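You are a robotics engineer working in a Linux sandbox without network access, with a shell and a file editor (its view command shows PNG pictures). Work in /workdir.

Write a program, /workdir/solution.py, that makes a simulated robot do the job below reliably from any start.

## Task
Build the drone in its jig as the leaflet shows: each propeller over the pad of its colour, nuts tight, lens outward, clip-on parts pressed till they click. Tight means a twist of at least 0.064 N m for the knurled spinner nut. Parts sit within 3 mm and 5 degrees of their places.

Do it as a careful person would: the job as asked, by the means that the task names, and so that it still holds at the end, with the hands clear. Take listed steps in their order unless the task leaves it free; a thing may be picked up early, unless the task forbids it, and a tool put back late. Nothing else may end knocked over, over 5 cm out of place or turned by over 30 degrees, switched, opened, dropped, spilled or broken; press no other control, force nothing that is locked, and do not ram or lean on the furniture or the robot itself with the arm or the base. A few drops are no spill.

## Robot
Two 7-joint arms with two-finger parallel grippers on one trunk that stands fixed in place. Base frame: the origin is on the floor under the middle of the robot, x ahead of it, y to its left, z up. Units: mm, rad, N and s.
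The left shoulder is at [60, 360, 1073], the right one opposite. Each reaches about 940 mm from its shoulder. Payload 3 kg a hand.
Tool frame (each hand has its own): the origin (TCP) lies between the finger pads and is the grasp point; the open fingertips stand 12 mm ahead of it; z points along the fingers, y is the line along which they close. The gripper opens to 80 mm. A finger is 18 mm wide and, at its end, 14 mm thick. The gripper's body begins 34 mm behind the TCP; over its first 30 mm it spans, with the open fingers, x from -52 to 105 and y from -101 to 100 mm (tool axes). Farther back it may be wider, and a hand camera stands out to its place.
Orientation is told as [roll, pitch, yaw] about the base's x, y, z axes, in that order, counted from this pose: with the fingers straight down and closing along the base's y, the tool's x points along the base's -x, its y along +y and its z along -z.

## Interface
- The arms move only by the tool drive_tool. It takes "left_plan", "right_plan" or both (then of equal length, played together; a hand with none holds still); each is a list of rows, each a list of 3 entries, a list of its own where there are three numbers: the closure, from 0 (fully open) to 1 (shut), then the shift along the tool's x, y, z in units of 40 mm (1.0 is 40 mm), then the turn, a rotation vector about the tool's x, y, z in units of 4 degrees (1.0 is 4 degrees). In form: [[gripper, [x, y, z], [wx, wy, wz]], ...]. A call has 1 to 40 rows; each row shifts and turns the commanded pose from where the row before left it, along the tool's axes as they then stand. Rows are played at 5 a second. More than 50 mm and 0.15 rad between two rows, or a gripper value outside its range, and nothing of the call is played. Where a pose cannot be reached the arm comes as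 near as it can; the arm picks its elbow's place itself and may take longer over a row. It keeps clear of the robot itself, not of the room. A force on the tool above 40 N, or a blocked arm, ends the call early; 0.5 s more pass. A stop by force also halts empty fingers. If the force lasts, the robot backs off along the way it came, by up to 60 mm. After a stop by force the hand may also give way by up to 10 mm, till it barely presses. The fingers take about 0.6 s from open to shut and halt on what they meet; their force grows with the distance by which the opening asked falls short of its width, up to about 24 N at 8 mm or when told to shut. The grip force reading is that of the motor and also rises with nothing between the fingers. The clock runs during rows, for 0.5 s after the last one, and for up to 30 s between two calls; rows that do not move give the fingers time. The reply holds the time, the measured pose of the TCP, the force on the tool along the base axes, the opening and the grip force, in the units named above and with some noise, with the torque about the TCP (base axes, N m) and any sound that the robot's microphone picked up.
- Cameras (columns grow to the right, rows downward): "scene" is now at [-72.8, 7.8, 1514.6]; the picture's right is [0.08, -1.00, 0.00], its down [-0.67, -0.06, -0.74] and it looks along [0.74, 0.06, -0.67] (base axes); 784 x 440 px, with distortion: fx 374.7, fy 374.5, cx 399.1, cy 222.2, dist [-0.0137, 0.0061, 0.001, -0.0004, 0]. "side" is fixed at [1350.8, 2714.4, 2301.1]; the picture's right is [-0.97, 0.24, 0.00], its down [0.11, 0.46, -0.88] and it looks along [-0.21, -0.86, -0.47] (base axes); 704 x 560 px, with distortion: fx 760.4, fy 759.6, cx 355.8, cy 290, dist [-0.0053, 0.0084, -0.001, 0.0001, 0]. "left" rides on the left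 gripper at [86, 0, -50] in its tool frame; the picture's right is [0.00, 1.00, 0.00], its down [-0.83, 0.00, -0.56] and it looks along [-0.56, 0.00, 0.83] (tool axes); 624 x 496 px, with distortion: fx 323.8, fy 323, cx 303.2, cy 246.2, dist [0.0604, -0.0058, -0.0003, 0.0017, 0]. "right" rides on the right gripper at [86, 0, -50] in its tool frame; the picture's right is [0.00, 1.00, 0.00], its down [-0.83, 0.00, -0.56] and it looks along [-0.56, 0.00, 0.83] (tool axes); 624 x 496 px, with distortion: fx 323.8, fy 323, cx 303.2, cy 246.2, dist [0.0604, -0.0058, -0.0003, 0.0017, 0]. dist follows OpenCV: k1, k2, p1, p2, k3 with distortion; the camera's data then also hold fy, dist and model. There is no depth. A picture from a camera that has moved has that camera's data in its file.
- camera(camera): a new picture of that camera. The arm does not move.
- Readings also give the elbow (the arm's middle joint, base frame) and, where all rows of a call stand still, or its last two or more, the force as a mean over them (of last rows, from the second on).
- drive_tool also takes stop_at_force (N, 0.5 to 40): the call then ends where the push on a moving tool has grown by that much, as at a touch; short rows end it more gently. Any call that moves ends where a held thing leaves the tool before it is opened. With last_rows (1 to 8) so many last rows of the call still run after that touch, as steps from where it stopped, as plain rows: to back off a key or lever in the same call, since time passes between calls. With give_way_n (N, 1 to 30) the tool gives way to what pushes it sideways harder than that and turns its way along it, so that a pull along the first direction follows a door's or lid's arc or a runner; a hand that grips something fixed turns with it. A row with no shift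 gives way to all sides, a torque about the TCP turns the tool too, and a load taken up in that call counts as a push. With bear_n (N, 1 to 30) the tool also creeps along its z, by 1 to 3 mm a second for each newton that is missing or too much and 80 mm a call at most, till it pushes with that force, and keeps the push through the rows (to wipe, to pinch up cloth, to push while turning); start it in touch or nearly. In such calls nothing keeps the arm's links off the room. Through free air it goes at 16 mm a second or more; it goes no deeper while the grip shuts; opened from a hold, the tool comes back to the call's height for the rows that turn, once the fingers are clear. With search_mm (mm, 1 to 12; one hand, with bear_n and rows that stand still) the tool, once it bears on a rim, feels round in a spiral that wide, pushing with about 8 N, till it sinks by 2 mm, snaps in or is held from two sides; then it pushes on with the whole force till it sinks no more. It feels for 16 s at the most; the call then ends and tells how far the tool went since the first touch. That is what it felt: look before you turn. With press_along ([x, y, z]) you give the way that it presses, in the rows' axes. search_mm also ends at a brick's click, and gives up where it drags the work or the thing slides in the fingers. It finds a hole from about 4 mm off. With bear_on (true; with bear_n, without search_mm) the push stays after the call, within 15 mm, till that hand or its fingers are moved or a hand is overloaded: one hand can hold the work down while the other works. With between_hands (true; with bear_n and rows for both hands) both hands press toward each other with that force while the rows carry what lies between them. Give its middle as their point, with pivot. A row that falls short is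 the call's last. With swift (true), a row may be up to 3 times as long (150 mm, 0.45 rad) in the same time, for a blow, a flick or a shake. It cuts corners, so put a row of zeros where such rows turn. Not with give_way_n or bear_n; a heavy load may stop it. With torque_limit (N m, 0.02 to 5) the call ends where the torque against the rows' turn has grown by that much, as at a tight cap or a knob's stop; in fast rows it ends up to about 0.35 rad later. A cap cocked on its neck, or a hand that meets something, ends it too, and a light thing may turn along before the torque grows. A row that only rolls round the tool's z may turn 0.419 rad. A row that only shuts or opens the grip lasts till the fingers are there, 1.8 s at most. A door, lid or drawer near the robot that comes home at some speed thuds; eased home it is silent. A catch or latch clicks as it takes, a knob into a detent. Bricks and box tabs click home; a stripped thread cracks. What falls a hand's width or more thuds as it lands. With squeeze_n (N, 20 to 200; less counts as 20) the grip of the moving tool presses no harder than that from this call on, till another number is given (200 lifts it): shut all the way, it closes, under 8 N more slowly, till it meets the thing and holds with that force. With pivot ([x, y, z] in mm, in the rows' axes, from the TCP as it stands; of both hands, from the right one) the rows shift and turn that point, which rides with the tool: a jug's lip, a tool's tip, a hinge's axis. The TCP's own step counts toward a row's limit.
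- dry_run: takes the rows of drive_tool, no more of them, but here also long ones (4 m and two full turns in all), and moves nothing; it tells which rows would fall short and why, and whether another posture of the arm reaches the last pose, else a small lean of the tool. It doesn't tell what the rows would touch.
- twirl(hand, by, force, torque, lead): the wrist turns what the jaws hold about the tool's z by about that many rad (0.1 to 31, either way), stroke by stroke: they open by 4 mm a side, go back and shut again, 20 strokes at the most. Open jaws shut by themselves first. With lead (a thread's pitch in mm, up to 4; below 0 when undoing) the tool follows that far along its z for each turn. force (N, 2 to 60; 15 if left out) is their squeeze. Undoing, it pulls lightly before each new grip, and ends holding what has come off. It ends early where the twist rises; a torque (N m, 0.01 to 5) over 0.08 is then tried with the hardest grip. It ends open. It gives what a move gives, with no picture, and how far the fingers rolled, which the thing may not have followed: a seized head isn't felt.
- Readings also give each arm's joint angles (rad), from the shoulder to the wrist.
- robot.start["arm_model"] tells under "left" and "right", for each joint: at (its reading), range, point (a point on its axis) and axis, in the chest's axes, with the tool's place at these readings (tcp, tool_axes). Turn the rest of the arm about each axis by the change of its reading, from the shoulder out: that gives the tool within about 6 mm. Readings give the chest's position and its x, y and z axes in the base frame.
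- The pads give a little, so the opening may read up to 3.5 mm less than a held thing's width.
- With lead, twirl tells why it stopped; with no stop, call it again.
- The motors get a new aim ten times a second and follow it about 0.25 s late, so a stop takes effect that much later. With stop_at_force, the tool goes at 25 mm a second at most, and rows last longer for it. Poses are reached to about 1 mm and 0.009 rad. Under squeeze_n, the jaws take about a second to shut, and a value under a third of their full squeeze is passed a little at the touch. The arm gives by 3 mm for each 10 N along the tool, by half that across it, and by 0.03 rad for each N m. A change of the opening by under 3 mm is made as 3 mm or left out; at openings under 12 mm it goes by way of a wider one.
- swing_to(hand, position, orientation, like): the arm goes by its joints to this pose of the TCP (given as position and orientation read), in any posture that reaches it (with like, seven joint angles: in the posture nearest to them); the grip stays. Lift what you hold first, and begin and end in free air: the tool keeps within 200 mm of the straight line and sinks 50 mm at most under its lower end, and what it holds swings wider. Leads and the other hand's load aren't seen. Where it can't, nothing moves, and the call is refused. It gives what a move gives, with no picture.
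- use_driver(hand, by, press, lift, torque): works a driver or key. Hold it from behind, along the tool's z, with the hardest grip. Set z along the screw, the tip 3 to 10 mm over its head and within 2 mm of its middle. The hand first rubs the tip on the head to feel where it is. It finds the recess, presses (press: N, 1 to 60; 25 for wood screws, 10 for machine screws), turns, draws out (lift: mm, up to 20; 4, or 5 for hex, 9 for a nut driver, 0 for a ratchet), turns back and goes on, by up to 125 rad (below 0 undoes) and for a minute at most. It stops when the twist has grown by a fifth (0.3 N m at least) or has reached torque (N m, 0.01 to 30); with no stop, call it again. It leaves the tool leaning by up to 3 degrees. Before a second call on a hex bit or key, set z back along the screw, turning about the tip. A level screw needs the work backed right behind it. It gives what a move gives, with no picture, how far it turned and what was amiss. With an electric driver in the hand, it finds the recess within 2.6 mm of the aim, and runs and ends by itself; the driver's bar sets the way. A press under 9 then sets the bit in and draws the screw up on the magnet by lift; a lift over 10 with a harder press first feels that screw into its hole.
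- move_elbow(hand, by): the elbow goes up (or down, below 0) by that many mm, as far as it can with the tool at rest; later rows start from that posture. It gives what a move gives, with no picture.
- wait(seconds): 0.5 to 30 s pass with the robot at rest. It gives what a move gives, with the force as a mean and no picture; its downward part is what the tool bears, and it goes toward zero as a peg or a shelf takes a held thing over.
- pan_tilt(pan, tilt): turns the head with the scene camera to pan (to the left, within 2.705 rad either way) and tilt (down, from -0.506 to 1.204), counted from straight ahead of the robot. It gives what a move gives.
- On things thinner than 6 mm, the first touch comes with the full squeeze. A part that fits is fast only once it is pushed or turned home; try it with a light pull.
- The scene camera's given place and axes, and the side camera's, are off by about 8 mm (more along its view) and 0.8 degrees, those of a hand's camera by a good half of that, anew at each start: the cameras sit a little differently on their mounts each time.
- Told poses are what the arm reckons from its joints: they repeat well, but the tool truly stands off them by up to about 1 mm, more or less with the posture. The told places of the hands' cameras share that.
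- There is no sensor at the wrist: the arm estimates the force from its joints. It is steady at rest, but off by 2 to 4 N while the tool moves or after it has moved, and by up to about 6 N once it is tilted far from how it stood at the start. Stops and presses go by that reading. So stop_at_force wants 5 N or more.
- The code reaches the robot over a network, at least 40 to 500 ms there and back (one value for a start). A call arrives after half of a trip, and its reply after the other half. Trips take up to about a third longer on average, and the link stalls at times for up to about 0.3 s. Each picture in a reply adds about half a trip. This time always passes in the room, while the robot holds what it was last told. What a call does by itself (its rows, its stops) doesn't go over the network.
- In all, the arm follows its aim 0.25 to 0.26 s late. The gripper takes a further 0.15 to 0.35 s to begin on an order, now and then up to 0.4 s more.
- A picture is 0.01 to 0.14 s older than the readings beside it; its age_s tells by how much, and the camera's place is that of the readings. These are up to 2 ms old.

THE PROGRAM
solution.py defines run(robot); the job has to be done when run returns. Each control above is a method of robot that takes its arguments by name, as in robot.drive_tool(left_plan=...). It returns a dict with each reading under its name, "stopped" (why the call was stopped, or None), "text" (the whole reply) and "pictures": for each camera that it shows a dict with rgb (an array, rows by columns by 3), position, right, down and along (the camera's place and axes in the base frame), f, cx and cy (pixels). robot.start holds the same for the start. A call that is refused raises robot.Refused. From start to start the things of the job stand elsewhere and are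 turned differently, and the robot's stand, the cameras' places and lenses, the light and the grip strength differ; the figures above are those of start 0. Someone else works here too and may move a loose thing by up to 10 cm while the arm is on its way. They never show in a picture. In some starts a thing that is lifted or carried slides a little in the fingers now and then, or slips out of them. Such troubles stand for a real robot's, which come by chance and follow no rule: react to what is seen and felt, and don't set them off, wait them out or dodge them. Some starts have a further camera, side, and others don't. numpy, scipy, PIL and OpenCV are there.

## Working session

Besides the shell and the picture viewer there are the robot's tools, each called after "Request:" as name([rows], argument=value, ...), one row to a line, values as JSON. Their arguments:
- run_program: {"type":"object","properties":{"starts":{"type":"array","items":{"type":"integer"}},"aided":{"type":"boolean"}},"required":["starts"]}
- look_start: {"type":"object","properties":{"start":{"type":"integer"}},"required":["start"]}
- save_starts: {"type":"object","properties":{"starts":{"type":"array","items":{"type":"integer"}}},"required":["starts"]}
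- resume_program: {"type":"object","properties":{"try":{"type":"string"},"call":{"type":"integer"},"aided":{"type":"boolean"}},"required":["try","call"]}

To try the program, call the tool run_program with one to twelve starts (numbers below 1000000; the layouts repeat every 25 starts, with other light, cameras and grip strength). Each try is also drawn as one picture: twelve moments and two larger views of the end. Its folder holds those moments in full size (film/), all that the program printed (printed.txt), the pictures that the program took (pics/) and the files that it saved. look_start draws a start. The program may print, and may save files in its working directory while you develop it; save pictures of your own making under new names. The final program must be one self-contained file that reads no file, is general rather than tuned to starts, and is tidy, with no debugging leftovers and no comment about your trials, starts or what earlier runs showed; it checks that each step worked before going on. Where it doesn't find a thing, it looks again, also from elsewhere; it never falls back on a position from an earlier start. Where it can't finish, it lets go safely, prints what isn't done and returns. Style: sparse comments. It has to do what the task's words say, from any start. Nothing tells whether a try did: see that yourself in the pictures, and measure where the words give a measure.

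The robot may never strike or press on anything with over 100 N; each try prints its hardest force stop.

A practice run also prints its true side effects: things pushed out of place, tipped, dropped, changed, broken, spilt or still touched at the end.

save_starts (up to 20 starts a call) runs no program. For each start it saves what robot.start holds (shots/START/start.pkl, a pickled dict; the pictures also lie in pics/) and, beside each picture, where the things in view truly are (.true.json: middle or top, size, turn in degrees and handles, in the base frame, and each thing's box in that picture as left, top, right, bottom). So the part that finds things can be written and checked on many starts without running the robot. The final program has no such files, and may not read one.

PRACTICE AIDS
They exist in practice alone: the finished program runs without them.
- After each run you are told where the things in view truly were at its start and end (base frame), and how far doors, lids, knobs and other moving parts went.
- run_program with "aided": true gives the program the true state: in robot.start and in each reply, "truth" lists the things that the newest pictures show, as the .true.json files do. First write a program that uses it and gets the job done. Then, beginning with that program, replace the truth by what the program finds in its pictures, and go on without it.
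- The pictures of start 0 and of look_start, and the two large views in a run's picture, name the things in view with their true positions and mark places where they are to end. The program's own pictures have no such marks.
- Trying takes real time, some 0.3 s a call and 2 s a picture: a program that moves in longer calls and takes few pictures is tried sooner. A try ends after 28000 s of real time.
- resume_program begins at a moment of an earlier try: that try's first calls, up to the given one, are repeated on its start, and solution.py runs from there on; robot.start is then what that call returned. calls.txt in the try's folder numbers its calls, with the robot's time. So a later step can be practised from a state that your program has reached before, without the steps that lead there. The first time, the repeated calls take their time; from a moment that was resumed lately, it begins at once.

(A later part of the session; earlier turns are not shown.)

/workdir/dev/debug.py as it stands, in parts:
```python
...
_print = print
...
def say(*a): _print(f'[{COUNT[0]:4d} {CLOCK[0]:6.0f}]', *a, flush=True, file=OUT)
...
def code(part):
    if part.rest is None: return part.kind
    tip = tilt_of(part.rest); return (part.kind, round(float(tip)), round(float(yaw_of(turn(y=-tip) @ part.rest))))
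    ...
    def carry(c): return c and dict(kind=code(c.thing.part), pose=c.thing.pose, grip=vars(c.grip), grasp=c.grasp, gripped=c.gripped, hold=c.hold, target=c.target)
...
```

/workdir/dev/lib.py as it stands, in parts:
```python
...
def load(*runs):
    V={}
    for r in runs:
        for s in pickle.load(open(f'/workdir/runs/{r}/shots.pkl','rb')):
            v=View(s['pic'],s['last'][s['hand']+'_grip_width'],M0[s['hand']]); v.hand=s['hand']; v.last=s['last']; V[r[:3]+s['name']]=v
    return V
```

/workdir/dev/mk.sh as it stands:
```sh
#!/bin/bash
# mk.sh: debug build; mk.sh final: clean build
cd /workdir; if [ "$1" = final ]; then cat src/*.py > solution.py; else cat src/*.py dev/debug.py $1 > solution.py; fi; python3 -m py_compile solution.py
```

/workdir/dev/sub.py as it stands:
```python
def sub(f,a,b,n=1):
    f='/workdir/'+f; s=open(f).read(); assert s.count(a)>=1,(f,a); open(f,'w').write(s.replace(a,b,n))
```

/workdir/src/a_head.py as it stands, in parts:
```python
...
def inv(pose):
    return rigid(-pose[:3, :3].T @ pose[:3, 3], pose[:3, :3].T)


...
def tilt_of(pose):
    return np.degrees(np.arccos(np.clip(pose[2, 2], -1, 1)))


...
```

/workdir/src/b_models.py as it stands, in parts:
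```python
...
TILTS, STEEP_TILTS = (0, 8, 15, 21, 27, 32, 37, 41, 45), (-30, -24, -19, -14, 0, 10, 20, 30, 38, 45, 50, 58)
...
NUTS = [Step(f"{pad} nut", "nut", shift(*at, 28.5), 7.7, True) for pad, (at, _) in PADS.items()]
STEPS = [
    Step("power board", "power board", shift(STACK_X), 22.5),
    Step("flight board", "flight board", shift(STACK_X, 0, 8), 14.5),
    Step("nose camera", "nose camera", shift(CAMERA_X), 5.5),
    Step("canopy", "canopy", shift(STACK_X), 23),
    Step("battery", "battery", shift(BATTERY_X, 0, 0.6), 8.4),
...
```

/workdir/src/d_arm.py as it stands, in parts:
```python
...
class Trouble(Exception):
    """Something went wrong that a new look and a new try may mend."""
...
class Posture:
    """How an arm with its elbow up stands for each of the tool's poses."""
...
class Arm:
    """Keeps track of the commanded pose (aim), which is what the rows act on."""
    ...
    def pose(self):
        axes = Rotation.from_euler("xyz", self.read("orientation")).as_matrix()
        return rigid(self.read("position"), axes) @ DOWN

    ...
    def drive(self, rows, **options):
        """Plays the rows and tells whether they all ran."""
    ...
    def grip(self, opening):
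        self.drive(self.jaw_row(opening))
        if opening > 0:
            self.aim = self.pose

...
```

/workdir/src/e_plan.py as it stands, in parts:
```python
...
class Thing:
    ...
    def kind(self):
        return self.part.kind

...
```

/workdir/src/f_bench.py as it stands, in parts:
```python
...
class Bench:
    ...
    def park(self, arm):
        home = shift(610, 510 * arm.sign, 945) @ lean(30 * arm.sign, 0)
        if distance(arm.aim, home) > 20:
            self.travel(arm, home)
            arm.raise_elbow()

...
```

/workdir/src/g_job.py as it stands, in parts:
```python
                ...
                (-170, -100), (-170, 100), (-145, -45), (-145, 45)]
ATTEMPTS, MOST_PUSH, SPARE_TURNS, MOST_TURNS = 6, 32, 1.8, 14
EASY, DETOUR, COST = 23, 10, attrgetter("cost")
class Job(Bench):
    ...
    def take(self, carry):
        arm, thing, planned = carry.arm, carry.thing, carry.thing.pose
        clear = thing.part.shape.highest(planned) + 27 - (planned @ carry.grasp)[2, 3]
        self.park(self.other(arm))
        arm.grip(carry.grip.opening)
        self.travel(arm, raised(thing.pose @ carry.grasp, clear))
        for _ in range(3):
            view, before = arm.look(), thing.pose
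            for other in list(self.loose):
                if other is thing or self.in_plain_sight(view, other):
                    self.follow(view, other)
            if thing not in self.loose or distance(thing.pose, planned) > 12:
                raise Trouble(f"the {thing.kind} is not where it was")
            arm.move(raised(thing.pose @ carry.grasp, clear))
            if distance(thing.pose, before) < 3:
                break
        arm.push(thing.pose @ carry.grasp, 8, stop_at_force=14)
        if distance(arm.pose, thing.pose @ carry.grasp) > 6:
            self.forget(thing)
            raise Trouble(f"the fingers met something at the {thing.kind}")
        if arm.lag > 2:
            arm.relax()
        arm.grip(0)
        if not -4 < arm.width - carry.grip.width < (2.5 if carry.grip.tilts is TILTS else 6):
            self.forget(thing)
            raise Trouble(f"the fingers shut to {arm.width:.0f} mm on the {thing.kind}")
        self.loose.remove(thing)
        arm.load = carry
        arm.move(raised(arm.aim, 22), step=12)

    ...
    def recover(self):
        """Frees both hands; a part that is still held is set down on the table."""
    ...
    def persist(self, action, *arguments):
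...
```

Request:
run_program(starts=[38,39,40,41,42,44], aided=true)

```text
start 38: the program ran to its end; ended at 1815 s after 731 calls; force stops 0; side effects: none; picture: runs/023_start38/film.png
truly, at the start (base frame, mm): motor middle [589.0, -106.0, 757.0], turned -89.0 degrees; propeller middle [656.0, 380.0, 760.0], turned -106.0 degrees; motor middle [589.0, -171.0, 757.0], turned -89.0 degrees; propeller middle [723.0, 361.0, 760.0], turned -106.0 degrees; motor middle [654.0, -106.0, 757.0], turned -89.0 degrees; propeller middle [790.0, 342.0, 760.0], turned -106.0 degrees; motor middle [654.0, -171.0, 757.0], turned -89.0 degrees; propeller middle [858.0, 323.0, 760.0], turned -106.0 degrees; power board middle [729.0, -105.0, 752.0], turned -89.0 degrees; flight board middle [730.0, -180.0, 752.0], turned -89.0 degrees; knurled spinner nut middle [628.0, 282.0, 758.0], turned -106.0 degrees; knurled spinner nut middle [695.0, 263.0, 758.0], turned -106.0 degrees; knurled spinner nut middle [762.0, 244.0, 758.0], turned -106.0 degrees; knurled spinner nut middle [830.0, 225.0, 758.0], turned -106.0 degrees; nose camera middle [590.0, -241.0, 758.0], turned -89.0 degrees; canopy middle [814.0, -107.0, 767.0], turned -89.0 degrees
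truly, at the end (base frame, mm): motor middle [855.0, -34.0, 791.0], turned -42.0 degrees; propeller middle [855.0, -34.0, 805.0], turned 90.0 degrees; motor middle [856.0, 157.0, 791.0], turned -59.0 degrees; propeller middle [684.0, -32.0, 805.0], turned -91.0 degrees; motor middle [686.0, 158.0, 791.0], turned -124.0 degrees; propeller middle [856.0, 156.0, 805.0], turned -89.0 degrees; motor middle [684.0, -32.0, 791.0], turned -95.0 degrees; propeller middle [686.0, 158.0, 805.0], turned -93.0 degrees; knurled spinner nut middle [854.0, -34.0, 821.0], turned -149.0 degrees; knurled spinner nut middle [856.0, 156.0, 821.0], turned -166.0 degrees; knurled spinner nut middle [684.0, -32.0, 821.0], turned 154.0 degrees; knurled spinner nut middle [686.0, 158.0, 821.0], turned 14.0 degrees; nose camera middle [699.0, 63.0, 793.0], turned -91.0 degrees; canopy middle [754.0, 62.0, 802.0], turned -91.0 degrees; flight battery middle [820.0, 62.0, 796.0], turned -91.0 degrees; position puck middle [754.0, 62.0, 821.0], turned -20.0 degrees
[712] The drone is built.

start 39: the program ran to its end; ended at 1900 s after 767 calls; force stops 0; side effects: none; picture: runs/023_start39/film.png
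truly, at the start (base frame, mm): motor middle [658.0, -140.0, 757.0], turned -92.0 degrees; propeller middle [676.0, 409.0, 760.0], turned -102.0 degrees; motor middle [655.0, -205.0, 757.0], turned -92.0 degrees; propeller middle [745.0, 395.0, 760.0], turned -102.0 degrees; motor middle [723.0, -142.0, 757.0], turned -92.0 degrees; propeller middle [813.0, 380.0, 760.0], turned -102.0 degrees; motor middle [720.0, -207.0, 757.0], turned -92.0 degrees; propeller middle [882.0, 366.0, 760.0], turned -102.0 degrees; power board middle [798.0, -145.0, 752.0], turned -92.0 degrees; flight board middle [795.0, -220.0, 752.0], turned -92.0 degrees; knurled spinner nut middle [655.0, 309.0, 758.0], turned -102.0 degrees; knurled spinner nut middle [724.0, 295.0, 758.0], turned -102.0 degrees; knurled spinner nut middle [792.0, 280.0, 758.0], turned -102.0 degrees; knurled spinner nut middle [861.0, 266.0, 758.0], turned -102.0 degrees; nose camera middle [653.0, -274.0, 758.0], turned -92.0 degrees; canopy middle [882.0, -151.0, 767.0], turned -92.0 degrees
truly, at the end (base frame, mm): motor middle [685.0, 158.0, 791.0], turned -124.0 degrees; propeller middle [855.0, -32.0, 805.0], turned 90.0 degrees; motor middle [855.0, -32.0, 791.0], turned 153.0 degrees; propeller middle [685.0, -32.0, 805.0], turned -92.0 degrees; motor middle [855.0, 157.0, 791.0], turned -79.0 degrees; propeller middle [855.0, 158.0, 805.0], turned 90.0 degrees; motor middle [685.0, -32.0, 791.0], turned -74.0 degrees; propeller middle [685.0, 158.0, 805.0], turned -91.0 degrees; knurled spinner nut middle [855.0, -33.0, 821.0], turned -52.0 degrees; knurled spinner nut middle [855.0, 157.0, 821.0], turned 178.0 degrees; knurled spinner nut middle [685.0, -32.0, 821.0], turned 147.0 degrees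; knurled spinner nut middle [685.0, 158.0, 821.0], turned -122.0 degrees; nose camera middle [699.0, 63.0, 793.0], turned -90.0 degrees; canopy middle [754.0, 62.0, 802.0], turned -90.0 degrees; flight battery middle [820.0, 62.0, 796.0], turned -90.0 degrees; position puck middle [754.0, 62.0, 821.0], turned -36.0 degrees
[49] the flight board is not where it was.
[200] the right arm was stopped: stopped in row 9 (right hand): the held thing left the tool; the commanded pose is now the measured one.
[236] the right arm was stopped: stopped in row 3 (right hand): the held thing left the tool; the commanded pose is now the measured one.
[748] The drone is built.

start 40: the program ran to its end; ended at 1820 s after 749 calls; force stops 0; side effects: none; picture: runs/023_start40/film.png
truly, at the start (base frame, mm): motor middle [588.0, -148.0, 757.0], turned -89.0 degrees; propeller middle [667.0, 371.0, 760.0], turned -82.0 degrees; motor middle [589.0, -213.0, 757.0], turned -89.0 degrees; propeller middle [736.0, 380.0, 760.0], turned -82.0 degrees; motor middle [653.0, -147.0, 757.0], turned -89.0 degrees; propeller middle [806.0, 389.0, 760.0], turned -82.0 degrees; motor middle [654.0, -212.0, 757.0], turned -89.0 degrees; propeller middle [875.0, 399.0, 760.0], turned -82.0 degrees; power board middle [728.0, -146.0, 752.0], turned -89.0 degrees; flight board middle [729.0, -221.0, 752.0], turned -89.0 degrees; knurled spinner nut middle [681.0, 269.0, 758.0], turned -82.0 degrees; knurled spinner nut middle [750.0, 279.0, 758.0], turned -82.0 degrees; knurled spinner nut middle [819.0, 288.0, 758.0], turned -82.0 degrees; knurled spinner nut middle [889.0, 298.0, 758.0], turned -82.0 degrees; nose camera middle [590.0, -283.0, 758.0], turned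 -89.0 degrees; canopy middle [813.0, -148.0, 767.0], turned -89.0 degrees
truly, at the end (base frame, mm): motor middle [855.0, -33.0, 791.0], turned -16.0 degrees; propeller middle [855.0, -33.0, 805.0], turned 90.0 degrees; motor middle [855.0, 157.0, 791.0], turned -59.0 degrees; propeller middle [685.0, -33.0, 805.0], turned -90.0 degrees; motor middle [685.0, 157.0, 791.0], turned -167.0 degrees; propeller middle [855.0, 157.0, 805.0], turned 92.0 degrees; motor middle [685.0, -33.0, 791.0], turned -68.0 degrees; propeller middle [685.0, 157.0, 805.0], turned -88.0 degrees; knurled spinner nut middle [685.0, -33.0, 821.0], turned -141.0 degrees; knurled spinner nut middle [685.0, 157.0, 821.0], turned -51.0 degrees; nose camera middle [700.0, 62.0, 793.0], turned -90.0 degrees; canopy middle [754.0, 62.0, 802.0], turned -90.0 degrees; flight battery middle [820.0, 62.0, 796.0], turned -90.0 degrees; position puck middle [754.0, 62.0, 821.0], turned -9.0 degrees; tail aerial middle [867.0, 62.0, 815.0], turned -139.0 degrees; yellow patch lead middle [598.0, 573.0, 745.0]
[220] the left arm was stopped: stopped in row 7 (left hand): the held thing left the tool; the commanded pose is now the measured one.
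[730] The drone is built.

start 41: the program ran to its end; ended at 1805 s after 770 calls; force stops 0; side effects: none; picture: runs/023_start41/film.png
truly, at the start (base frame, mm): motor middle [611.0, -119.0, 757.0], turned -87.0 degrees; propeller middle [637.0, 379.0, 760.0], turned -101.0 degrees; motor middle [615.0, -184.0, 757.0], turned -87.0 degrees; propeller middle [706.0, 366.0, 760.0], turned -101.0 degrees; motor middle [676.0, -115.0, 757.0], turned -87.0 degrees; propeller middle [775.0, 352.0, 760.0], turned -101.0 degrees; motor middle [680.0, -180.0, 757.0], turned -87.0 degrees; propeller middle [843.0, 339.0, 760.0], turned -101.0 degrees; power board middle [751.0, -111.0, 752.0], turned -87.0 degrees; flight board middle [756.0, -186.0, 752.0], turned -87.0 degrees; knurled spinner nut middle [618.0, 279.0, 758.0], turned -101.0 degrees; knurled spinner nut middle [686.0, 266.0, 758.0], turned -101.0 degrees; knurled spinner nut middle [755.0, 252.0, 758.0], turned -101.0 degrees; knurled spinner nut middle [824.0, 239.0, 758.0], turned -101.0 degrees; nose camera middle [620.0, -254.0, 758.0], turned -87.0 degrees; canopy middle [836.0, -109.0, 767.0], turned -87.0 degrees
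truly, at the end (base frame, mm): motor middle [685.0, -33.0, 791.0], turned -78.0 degrees; propeller middle [856.0, -33.0, 805.0], turned -89.0 degrees; motor middle [855.0, 157.0, 791.0], turned -55.0 degrees; propeller middle [686.0, -33.0, 805.0], turned -91.0 degrees; motor middle [685.0, 157.0, 791.0], turned -123.0 degrees; propeller middle [855.0, 156.0, 805.0], turned -93.0 degrees; motor middle [855.0, -33.0, 791.0], turned -27.0 degrees; propeller middle [685.0, 157.0, 805.0], turned 89.0 degrees; power board middle [754.0, 62.0, 786.0], turned -90.0 degrees; flight board middle [754.0, 62.0, 794.0], turned -90.0 degrees; knurled spinner nut middle [855.0, -33.0, 821.0], turned -151.0 degrees; knurled spinner nut middle [855.0, 157.0, 821.0], turned 169.0 degrees; knurled spinner nut middle [685.0, -33.0, 821.0], turned 174.0 degrees; knurled spinner nut middle [685.0, 157.0, 821.0], turned 169.0 degrees; nose camera middle [700.0, 62.0, 793.0], turned -90.0 degrees; canopy middle [754.0, 62.0, 802.0], turned -90.0 degrees
[751] The drone is built.

start 42: the program ran to its end; ended at 1821 s after 740 calls; force stops 0; side effects: none; picture: runs/023_start42/film.png
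truly, at the start (base frame, mm): motor middle [651.0, -148.0, 757.0], turned -85.0 degrees; propeller middle [626.0, 381.0, 760.0], turned -84.0 degrees; motor middle [657.0, -213.0, 757.0], turned -85.0 degrees; propeller middle [696.0, 388.0, 760.0], turned -84.0 degrees; motor middle [716.0, -143.0, 757.0], turned -85.0 degrees; propeller middle [766.0, 396.0, 760.0], turned -84.0 degrees; motor middle [722.0, -207.0, 757.0], turned -85.0 degrees; propeller middle [835.0, 404.0, 760.0], turned -84.0 degrees; power board middle [791.0, -136.0, 752.0], turned -85.0 degrees; flight board middle [797.0, -211.0, 752.0], turned -85.0 degrees; knurled spinner nut middle [638.0, 279.0, 758.0], turned -84.0 degrees; knurled spinner nut middle [707.0, 287.0, 758.0], turned -84.0 degrees; knurled spinner nut middle [777.0, 295.0, 758.0], turned -84.0 degrees; knurled spinner nut middle [847.0, 303.0, 758.0], turned -84.0 degrees; nose camera middle [663.0, -283.0, 758.0], turned -85.0 degrees; canopy middle [876.0, -131.0, 767.0], turned -85.0 degrees
truly, at the end (base frame, mm): motor middle [856.0, 157.0, 791.0], turned -83.0 degrees; propeller middle [855.0, -33.0, 805.0], turned 90.0 degrees; motor middle [685.0, -33.0, 791.0], turned -62.0 degrees; propeller middle [685.0, -33.0, 805.0], turned -93.0 degrees; motor middle [685.0, 158.0, 791.0], turned -57.0 degrees; propeller middle [855.0, 157.0, 805.0], turned 91.0 degrees; motor middle [855.0, -33.0, 791.0], turned -29.0 degrees; propeller middle [685.0, 157.0, 805.0], turned 88.0 degrees; knurled spinner nut middle [685.0, 157.0, 821.0], turned -114.0 degrees; knurled spinner nut middle [685.0, -33.0, 821.0], turned -90.0 degrees; nose camera middle [699.0, 62.0, 793.0], turned -90.0 degrees; canopy middle [754.0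, 62.0, 802.0], turned -90.0 degrees; flight battery middle [820.0, 62.0, 796.0], turned -90.0 degrees; position puck middle [754.0, 62.0, 821.0], turned -25.0 degrees; tail aerial middle [867.0, 62.0, 815.0], turned -105.0 degrees; yellow patch lead middle [598.0, 573.0, 745.0]
[88] the canopy is not where it was.
[721] The drone is built.

start 44: the program ran to its end; ended at 1719 s after 717 calls; force stops 0; side effects: none; picture: runs/023_start44/film.png
truly, at the start (base frame, mm): motor middle [604.0, -109.0, 757.0], turned -92.0 degrees; propeller middle [677.0, 328.0, 760.0], turned -86.0 degrees; motor middle [601.0, -174.0, 757.0], turned -92.0 degrees; propeller middle [746.0, 332.0, 760.0], turned -86.0 degrees; motor middle [669.0, -111.0, 757.0], turned -92.0 degrees; propeller middle [816.0, 336.0, 760.0], turned -86.0 degrees; motor middle [666.0, -176.0, 757.0], turned -92.0 degrees; propeller middle [886.0, 341.0, 760.0], turned -86.0 degrees; power board middle [744.0, -114.0, 752.0], turned -92.0 degrees; flight board middle [741.0, -189.0, 752.0], turned -92.0 degrees; knurled spinner nut middle [683.0, 226.0, 758.0], turned -86.0 degrees; knurled spinner nut middle [753.0, 230.0, 758.0], turned -86.0 degrees; knurled spinner nut middle [823.0, 234.0, 758.0], turned -86.0 degrees; knurled spinner nut middle [892.0, 239.0, 758.0], turned -86.0 degrees; nose camera middle [599.0, -244.0, 758.0], turned -92.0 degrees; canopy middle [829.0, -121.0, 767.0], turned -92.0 degrees
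truly, at the end (base frame, mm): motor middle [855.0, -33.0, 791.0], turned -50.0 degrees; propeller middle [855.0, -33.0, 805.0], turned 88.0 degrees; motor middle [855.0, 157.0, 791.0], turned 71.0 degrees; propeller middle [685.0, -33.0, 805.0], turned -90.0 degrees; motor middle [685.0, 157.0, 791.0], turned -57.0 degrees; propeller middle [856.0, 157.0, 805.0], turned 90.0 degrees; motor middle [685.0, -33.0, 791.0], turned -74.0 degrees; propeller middle [685.0, 157.0, 805.0], turned -93.0 degrees; knurled spinner nut middle [855.0, -33.0, 821.0], turned 14.0 degrees; knurled spinner nut middle [855.0, 157.0, 821.0], turned 4.0 degrees; knurled spinner nut middle [685.0, -33.0, 821.0], turned 176.0 degrees; knurled spinner nut middle [685.0, 157.0, 821.0], turned 3.0 degrees; nose camera middle [700.0, 62.0, 793.0], turned -90.0 degrees; canopy middle [754.0, 62.0, 802.0], turned -90.0 degrees; flight battery middle [820.0, 62.0, 796.0], turned -90.0 degrees; position puck middle [754.0, 62.0, 821.0], turned -22.0 degrees
[698] The drone is built.
```

```bash
cd /workdir; for s in 38 39 40 41 42 44; do echo "--- $s"; awk '/== tighten/{printf "\n%s %s:", $(NF-6),$(NF-5); on=1} /== install antenna/{on=0; print ""} on&&/strokes/{sub(/.*strokes/,""); printf " [%s]", $0} on&&/truth/{sub(/.*truth/,""); gsub(/[\[\]() ]|\.0/,""); printf " %s", $0}' runs/023_start$s/log.txt | cut -c1-200; grep 'NUT\|TWIRL' runs/023_start$s/log.txt | cut -c14-110 | paste - - - ; done
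```

```text
--- 38

far left: [ left 18 44.0 84.0 10] 826,-166 826,-166 825,132 824,76 823,15 822,-45 821,-105 821,-166 821,-166
far right: [ right 30 44.0 56.0 7] 826,-149 826,-149 825,122 824,30 823,-61 822,-147 821,-149 821,-149 821,-149
near right: [ left 0 -119.19999999999999 285.6 12] 826,154 826,154 824,-58 823,90 822,-122 821,154 821,154
near left: [ left 34 -163.0 70.0] 826,14 826,14 825,-49 824,-112 823,-177 822,120 821,57 821,14 821,14
 NUT [(821.0, 14.0)]	 TWIRL near left nut the twist at the wrist rose to the torque asked for clock: 1782.3	 NUT [(821.0, 14.0)]
 NUT [(821.0, 154.0)]	 TWIRL near right nut the twist at the wrist rose to the torque asked for clock: 1808.1	 NUT [(821.0, 154.0)]
--- 39

far left: [ left 18 44.0 84.0 10] 826,178 826,178 825,120 824,59 823,-1 822,-60 821,-150 821,178 821,178
far right: [ right 30 44.0 56.0 7] 826,-52 826,-52 825,-135 824,139 823,59 822,-25 821,-52 821,-52 821,-52
near right: [ left 0 -119.19999999999999 285.6 12] 826,145 826,145 824,-67 823,87 822,-124 821,146 821,146 821,146
near left: [ left 34 -163.0 70.0] 826,-123 826,-123 825,-175 824,121 823,65 822,8 821,-53 821,-122 821,-122
 NUT [(821.0, -122.0)]	 TWIRL near left nut the twist at the wrist rose to the torque asked for clock: 1865.8	 NUT [(821.0, -122.0)]
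 NUT [(821.0, 146.0)]	 TWIRL near right nut the twist at the wrist rose to the torque asked for clock: 1892.1	 NUT [(821.0, 147.0)]
--- 40

far left: [ left 16 44.0 84.0 10] 826,-141 826,-141 825,160 824,98 823,34 822,-20 821,-80 821,-142 821,-142
far right: [ right 28 44.0 56.0 7] 826,135 826,135 825,56 824,-28 823,-111 822,170 821,136 821,136 821,136
near right: [ left 0 -119.19999999999999 285.6 12] 826,-141 826,-141 824,7 823,156 822,-55 821,-142 821,-142
near left: [ left 34 -163.0 70.0] 826,-52 826,-52 825,-112 824,-170 823,136 822,76 821,16 821,-52 821,-52 821,-52
 NUT [(821.0, -52.0)]	 TWIRL near left nut the twist at the wrist rose to the torque asked for clock: 1786.1	 NUT [(821.0, -51.0)]
 NUT [(821.0, -142.0)]	 TWIRL near right nut the twist at the wrist rose to the torque asked for clock: 1812.5	 NUT [(821.0, -141.0)]
--- 41

far left: [ left 18 44.0 84.0 10] 826,169 826,169 825,109 824,44 823,-14 822,-76 821,-140 821,168 821,168
far right: [ right 30 44.0 56.0 7] 826,-151 826,-151 825,118 824,32 823,-58 822,-150 821,-151 821,-151 821,-151 821,-151
near right: [ left 0 -119.19999999999999 285.6 12] 826,170 826,170 824,-40 823,109 822,-105 821,170 821,170
near left: [ left 34 -163.0 70.0] 826,169 826,169 825,105 824,45 823,-18 822,-79 821,-134 821,169 821,169
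 NUT [(821.0, 169.0)]	 TWIRL near left nut the twist at the wrist rose to the torque asked for clock: 1771.3	 NUT [(821.0, 169.0)]
 NUT [(821.0, 170.0)]	 TWIRL near right nut the twist at the wrist rose to the torque asked for clock: 1798.0	 NUT [(821.0, 174.0)]
--- 42

far left: [ left 18 44.0 84.0 10] 826,-117 826,-117 825,180 824,120 823,52 822,-8 821,-64 821,-116
far right: [ right 30 44.0 56.0 7] 826,-135 826,-135 825,135 824,36 823,-58 822,-141 821,-134 821,-134 821,-134
near right: [ left 0 -119.19999999999999 285.6 12] 826,-90 826,-90 824,56 823,-158 822,-15 821,-91 821,-91
near left: [ left 34 -163.0 70.0] 826,-115 826,-115 825,-169 824,134 823,76 822,30 821,-17 821,-114 821,-114 821,-114
 NUT [(821.0, -114.0)]	 TWIRL near left nut the twist at the wrist rose to the torque asked for clock: 1786.2	 NUT [(821.0, -114.0)]
 NUT [(821.0, -91.0)]	 TWIRL near right nut the twist at the wrist rose to the torque asked for clock: 1813.7	 NUT [(821.0, -90.0)]
--- 44

far left: [ left 18 44.0 84.0 10] 826,5 826,5 825,-55 824,-113 823,180 822,120 821,56 821,4 821,4
far right: [ right 30 44.0 56.0 7] 826,13 826,13 825,-76 824,-160 823,123 822,41 821,13 821,13 821,13
near right: [ left 0 -119.19999999999999 285.6 12] 826,175 826,175 824,-34 823,112 822,-104 821,175 821,175
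near left: [ left 34 -163.0 70.0] 826,3 826,3 825,-60 824,-122 823,-175 822,121 821,57 821,3 821,3
 NUT [(821.0, 4.0)]	 TWIRL near left nut the twist at the wrist rose to the torque asked for clock: 1686.2	 NUT [(821.0, 3.0)]
 NUT [(821.0, 175.0)]	 TWIRL near right nut the twist at the wrist rose to the torque asked for clock: 1712.1	 NUT [(821.0, 176.0)]
```

```bash
cd /workdir && grep -h ELBOW runs/023_start*/log.txt | awk '{print}' | cut -c1-150 | awk -F'[][]' '$4!=$6' | head -8; echo; for s in 38 39 40 41 42 44; do echo "--- $s"; awk '/== install puck/{on=1} on&&/sweep|gauge.*propeller/{print}' runs/023_start$s/log.txt | sed -E 's/\[ *-?[0-9.]+ +-?[0-9.]+ +-?[0-9.]+ +-?0\. +-?0\. +/[/; s/array.*//' | cut -c15-70 | paste -s | tr -s ' \t' ' '; done
```

```text
[ 212    334]   ELBOW right [-1.16  0.36  0.93  2.12 -0.39  0.84 -2.61] [-0.44  0.22  0.18  2.13 -0.05  0.79 -2.84]
[ 623   1605]   ELBOW left [-1.25  0.41  1.02  2.11 -0.47  0.85 -2.57] [-0.53  0.23  0.26  2.13 -0.07  0.78 -2.83]
[ 680   1689]   ELBOW left [-1.2   0.39  0.96  2.11 -0.42  0.84 -2.6 ] [-0.49  0.23  0.22  2.13 -0.06  0.79 -2.85]

--- 38
 gauge far left propeller [-3.91] 0.69 sweep 3.9 ('left', gauge far left propeller [1.14] 0.69 gauge far right propeller [-179.41] 0.79 gauge near right propeller [-0.37] 0.68 gauge near left propeller [-2.53] 0.74
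--- 39
 gauge far left propeller [-179.34] 0.68 gauge far right propeller [-179.76] 0.79 gauge near right propeller [-2.04] 0.73 gauge near left propeller [-1.23] 0.73
--- 40
 gauge far left propeller [-177.83] 0.73 gauge far right propeller [179.88] 0.63 gauge near right propeller [-0.14] 0.71 gauge near left propeller [1.65] 0.71
--- 41
 gauge far left propeller [-2.67] 0.66 gauge far right propeller [-178.93] 0.77 gauge near right propeller [-4.4 ] 0.68 sweep 4.4 ('right', gauge near right propeller [-1.19] 0.62 gauge near left propeller [179.54] 0.7
--- 42
 gauge far left propeller [-178.37] 0.68 gauge far right propeller [176.54] 0.81 sweep 3.5 ('right', gauge far right propeller [-179.79] 0.81 gauge near right propeller [-2.79] 0.62 gauge near left propeller [177.91] 0.77
--- 44
 gauge far left propeller [-5.63] 0.71 sweep 5.6 ('left', gauge far left propeller [2.09] 0.32 gauge far right propeller [177.9 ] 0.74 gauge near right propeller [-3.99] 0.75 sweep 4.0 ('right', gauge near right propeller [-0.38] 0.74 gauge near left propeller [-2.76] 0.79
```

```bash
cd /workdir && export OMP_NUM_THREADS=1
grep -ho "heard\|crack[a-z]*\|thud[a-z]*\|None [a-z ,]*$" runs/02[123]_start*/log.txt | sort | uniq -c
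python3 - <<'E'
import sys; sys.path.insert(0,'dev')
from sub import sub
sub('src/g_job.py','6, 32, 1.8, 14','6, 32, 2, 14')
E
cat > dev/ex22.py <<'E'

# practice drops: the fingers open in mid-carry
import random
DROP = dict(armed=False)
_move = Arm.move
def print(*a): say('PRINT', *a)
def move(arm, *poses, **k):
    if DROP['armed'] and arm.load and len(poses) > 4:
        DROP['armed'] = False
        rows = arm.rows(poses); n = RNG.randint(1, max(min(9, len(rows) - 5), 1))
        opened = 1 - (arm.width + 8) / 80; tilt = 180 - tilt_of(arm.pose); spin = RNG.random() < 0.6
        if spin:
            wy = 1.7 if tilt < 24 else -1.4
            arm.drive(rows[:max(n, 2)] + [[g, [0, 0, -0.1], [0, wy, 0]] for g in (1, 1, opened, opened)])
        else:
            arm.drive(rows[:n] + [[opened, *r[1:]] for r in rows[n:n + 3]])
        arm.aim = arm.pose; arm.grip(0)
        say('  DROPPED', code(arm.load.thing.part), 'spin' * spin, 'row', n, 'of', len(rows), (inv(JOB[0].frame) @ arm.pose)[:3, 3])
        raise Trouble('practice drop')
    return _move(arm, *poses, **k)
Arm.move = move
RNG = random.Random()
def _run(robot):
    RNG.seed(int(sum(robot.start['left_position']) * 10) + int(robot.start['pictures']['left']['rgb'].sum()))
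    job = Job(robot); failed = []
    job.persist(job.get_bearings); job.persist(job.take_stock)
    for step in STEPS:
        if step.kind == 'antenna':
            for nut in NUTS[2:]:
                with contextlib.suppress(Trouble): job.persist(job.tighten, nut)
        DROP['armed'] = RNG.random() < CHANCE[step.kind.split()[-1]]
        try: job.persist(job.install, step)
        except Trouble:
            say('FAILED', step.name); failed.append(step.name)
            with contextlib.suppress(Trouble): job.recover()
            if len(failed) > 1: break
    _print('failed', failed)
    for arm in job.arms: job.park(arm)
ATTEMPTS = 5
CHANCE = dict(board=.4, camera=.6, canopy=.6, battery=.6, motor=.35, propeller=.4, nut=.4, antenna=.7, puck=.7)
E
timeout 570 python3 dev/mock.py 9 /workdir/dev/ex22.py > /tmp/m7.txt 2>&1;  grep -h 'CRASH\|FAILED\|DROPPED\|end real\|MOCK\|failed\|Error' /tmp/m7.txt | cut -c1-160 | head -20; dev/mk.sh dev/ex22.py
```

```text
    140 None snap
      2 thud
[  55     90]   DROPPED flight board spin row 4 of 14 [  26.92 -252.13   71.24]
[ 107    158] PRINT MOCK posture right [ 894.88 -161.07  876.74] [722.57] [62.47] [-156.1]
[ 107    158] PRINT MOCK posture right [ 894.88 -161.07  876.74] [722.57] [62.47] [-156.1]
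[ 108    160] PRINT MOCK posture right [ 894.88 -161.07  876.74] [722.57] [62.47] [-156.1]
[ 108    162]   DROPPED canopy spin row 2 of 14 [ 124.72 -223.21   94.94]
[ 109    162] PRINT MOCK posture right [ 894.88 -161.07  876.74] [722.57] [62.47] [-156.1]
[ 110    163] PRINT MOCK posture right [ 894.88 -161.07  887.99] [722.38] [63.36] [-156.19]
[ 110    163] PRINT MOCK posture right [ 894.88 -161.07  899.24] [722.36] [64.25] [-156.29]
[ 110    163] PRINT MOCK posture right [ 894.88 -161.07  910.49] [722.52] [65.13] [-156.38]
[ 110    163] PRINT MOCK posture right [ 894.88 -161.07  921.74] [722.86] [66.02] [-156.47]
[ 110    163] PRINT MOCK posture right [ 894.88 -161.07  921.74] [722.86] [66.02] [-156.47]
[ 111    165] PRINT MOCK posture right [ 894.88 -161.07  921.74] [722.86] [66.02] [-156.47]
[ 111    165] PRINT MOCK posture right [ 894.88 -161.07  921.74] [722.86] [66.02] [-156.47]
[ 149    229]   DROPPED antenna spin row 9 of 22 [ -29.16 -194.05  131.67]
[ 277    416]   DROPPED orange propeller  row 6 of 22 [-77.44 165.12  70.79]
[ 325    488] FAILED far right propeller
[ 401    599] FAILED near left propeller
failed ['far right propeller', 'near left propeller']
[ 404    605] end real 148 cpu 147
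```

```bash
cd /workdir && awk '/DROPPED orange/,/FAILED far right/' /tmp/m7.txt | grep -v MOCK | cut -c1-220 | head -24
```

```text
[ 277    416]   DROPPED orange propeller  row 6 of 22 [-77.44 165.12  70.79]
[ 277    416] PRINT practice drop.
[ 277    416]  RECOVER [('left', array([692.5 , 227.59, 852.65]), 0.0, array([0., 0., 0., 0., 0., 0., 0.])), ('right', array([ 609.77, -509.97,  944.8 ]), 42.0, array([0., 0., 0., 0., 0., 0., 0.]))]
[ 281    421]   cands [(('orange propeller', 45, 0), 0.54, 659.0, 263.0)]
[ 283    425]   second ('orange propeller', 45, 0) 0.59 [-110.7   199.33  -33.66] yaw -73 tilt 0.0
[ 283    425]  take ('orange propeller', 45, 0) left cost 103.7 w18.115267373825148 [659.26 261.83 748.19] az39 t14 W563 b45 r-144 s14 -> az-68 t14 W571 b48 r-205 s10
[ 286    430]   follow nut [696.75 236.82 748.54] [ 0.27  0.58  0.04 -0.    0.    0.18] 0.63 
[ 286    430]   follow nut [627.66 229.82 748.49] [ 0.56  0.5   0.02 -0.    0.    0.12] 0.56 
[ 286    430]   follow orange propeller [659.26 261.83 748.19] [-0.25  0.25  0.18 -0.    0.    0.06] 0.5 
[ 289    434] PRINT the fingers shut to 14 mm on the orange propeller.
[ 289    434]  RECOVER [('left', array([659.69, 262.69, 770.71]), 13.5, array([0., 0., 0., 0., 0., 0., 0.])), ('right', array([ 609.77, -509.97,  944.8 ]), 42.0, array([0., 0., 0., 0., 0., 0., 0.]))]
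[ 293    440]   cands [(('orange propeller', 45, 0), 0.62, 659.0, 263.0), ('orange propeller', 0.2, 664.0, 263.0)]
[ 295    444]   second ('orange propeller', 45, 0) 0.59 [-110.9   199.36  -33.55] yaw -73 tilt 0.0
[ 295    444]  take ('orange propeller', 45, 0) left cost 101.8 w18.115267373825148 [659.06 261.86 748.31] az39 t19 W577 b52 r-147 s17 -> az-68 t19 W569 b52 r-205 s14
[ 298    448]   follow nut [697.02 237.4  748.59] [ 0.12 -0.1  -0.05 -0.    0.    0.12] 0.61 
[ 298    448]   follow nut [628.22 230.31 748.51] [0.51 0.12 0.09 0.   0.   0.01] 0.5 
[ 298    448]   follow orange propeller [659.06 261.86 748.31] [0.07 0.19 0.04 0.   0.   0.08] 0.51 
[ 301    452] PRINT the fingers shut to 14 mm on the orange propeller.
[ 301    452]  RECOVER [('left', array([659.93, 262.74, 771.14]), 13.5, array([0., 0., 0., 0., 0., 0., 0.])), ('right', array([ 609.77, -509.97,  944.8 ]), 42.0, array([0., 0., 0., 0., 0., 0., 0.]))]
[ 305    458]   cands [(('orange propeller', 45, 0), 0.63, 659.0, 263.0), ('orange propeller', 0.23, 665.0, 263.0)]
[ 307    462]   second ('orange propeller', 45, 0) 0.59 [-110.74  199.46  -33.49] yaw -73 tilt 0.0
[ 307    462]  take ('orange propeller', 45, 0) left cost 101.8 w18.115267373825148 [659.22 261.96 748.37] az39 t19 W577 b52 r-147 s17 -> az-68 t19 W569 b52 r-205 s14
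[ 310    466]   follow nut [697.14 237.3  748.54] [ 0.01  0.38  0.03 -0.    0.    0.12] 0.62 
[ 310    466]   follow nut [628.74 230.44 748.6 ] [ 0.25  0.48  0.17 -0.   -0.    0.1 ] 0.49 
```

```bash
cd /workdir && export OMP_NUM_THREADS=1 && python3 - <<'E'
import sys; sys.path.insert(0,'dev')
from sub import sub
sub('src/g_job.py','''        if not -4 < arm.width - carry.grip.width < (2.5 if carry.grip.tilts is TILTS else 6):
''','''        under, over = (4, 2.5) if carry.grip.tilts is TILTS else (0.55 * carry.grip.width, 8)
        if not -under < arm.width - carry.grip.width < over:
''')
sub('src/g_job.py','''        arm.load = carry
''','''        arm.load = replace(carry, grip=replace(carry.grip, width=arm.width + 1))
''')
sub('dev/ex22.py','''spin = RNG.random() < 0.6
''','''spin = RNG.random() < 0.6 and (tilt < 29 or Posture(arm.sign, arm.pose[None]).stretch[0] < 650)
''')
sub('dev/ex22.py','1.7 if tilt < 24','1.7 if tilt < 29')
E
timeout 570 python3 dev/mock.py 9 /workdir/dev/ex22.py > /tmp/m7.txt 2>&1;  grep -h 'CRASH\|FAILED\|DROPPED\|end real\|failed\|Error' /tmp/m7.txt | cut -c1-160 | head -20; dev/mk.sh dev/ex22.py
```

```text
[  38     67]   DROPPED power board  row 1 of 12 [  37.77 -180.14   32.44]
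[  86    131]   DROPPED nose camera  row 1 of 16 [ -99.44 -294.31   40.44]
[ 144    223]   DROPPED canopy  row 2 of 14 [  93.19 -168.04   83.91]
[ 333    498] CRASH Traceback (most recent call last):
TypeError: can't multiply sequence by non-int of type 'numpy.bool'
[ 401    606] FAILED far right propeller
[ 599    931] FAILED near left propeller
failed ['far right propeller', 'near left propeller']
[ 602    939] end real 248 cpu 242
```

```bash
cd /workdir && sed -i "s/'spin' \* spin/'spin' * bool(spin)/" dev/ex22.py && awk '/CRASH/,/FAILED far right/' /tmp/m7.txt | grep  'take\|PRINT\|second\|set aside' | grep -v MOCK | cut -c1-200 | head -24
```

```text
[ 333    498] PRINT can't multiply sequence by non-int of type 'numpy.bool'.
[ 339    508]   second ('orange propeller', 45, 0) 0.62 [-127.48  222.34  -33.63] yaw 113 tilt 0.0
[ 339    508]  take ('orange propeller', 45, 0) left cost 99.3 w18.115267373825148 [642.45 284.85 748.55] az45 t0 W510 b26 r-127 s0 -> az112 t0 W555 b31 r-30 s0
[ 354    528]   set aside az112 t0 W550 b34 r-30 s0
[ 359    542]   second ('orange propeller', 45, 0) 0.59 [-205.8   -85.69  -38.95] yaw 180 tilt 0.0
[ 359    542]  take ('orange propeller', 45, 0) right cost 98.9 w32.07591311760255 [563.87 -23.11 743.23] az-135 t0 W529 b28 r-11 s0 -> az-135 t0 W530 b28 r-11 s0
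[ 365    551] PRINT the fingers shut to 14 mm on the orange propeller.
[ 371    560]   second ('orange propeller', 45, 0) 0.63 [-205.98  -85.48  -39.12] yaw 180 tilt 0.0
[ 371    560]  take ('orange propeller', 45, 0) right cost 98.9 w32.07591311760255 [563.7  -22.91 743.06] az-135 t0 W529 b28 r-11 s0 -> az-135 t0 W530 b28 r-11 s0
[ 377    569] PRINT the fingers shut to 14 mm on the orange propeller.
[ 383    578]   second ('orange propeller', 45, 0) 0.66 [-206.08  -85.27  -39.3 ] yaw 180 tilt 0.0
[ 383    578]  take ('orange propeller', 45, 0) right cost 98.9 w32.07591311760255 [563.59 -22.69 742.88] az-135 t0 W529 b28 r-11 s0 -> az-135 t0 W530 b28 r-11 s0
[ 389    587] PRINT the fingers shut to 14 mm on the orange propeller.
[ 395    596]   second ('orange propeller', 45, 0) 0.65 [-206.06  -85.39  -39.19] yaw 180 tilt 0.0
[ 395    596]  take ('orange propeller', 45, 0) right cost 98.9 w32.07591311760255 [563.62 -22.81 742.99] az-135 t0 W529 b28 r-11 s0 -> az-135 t0 W530 b28 r-11 s0
[ 401    606] PRINT the fingers shut to 14 mm on the orange propeller.
```

```bash
cd /workdir && python3 - <<'E'
import sys; sys.path.insert(0,'dev')
from sub import sub
sub('src/g_job.py','''        under, over = (4, 2.5) if carry.grip.tilts is TILTS else (0.55 * carry.grip.width, 8)
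        if not -under < arm.width - carry.grip.width < over:
''','''        width = carry.grip.width
        least, most = (width - 4, width + 2.5) if carry.grip.tilts is TILTS else (min(0.45 * width, 8), width + 8)
        if not least < arm.width < most:
''')
E
dev/mk.sh dev/ex22.py; cp -r src old/src_024
```

```text
(no output)
```

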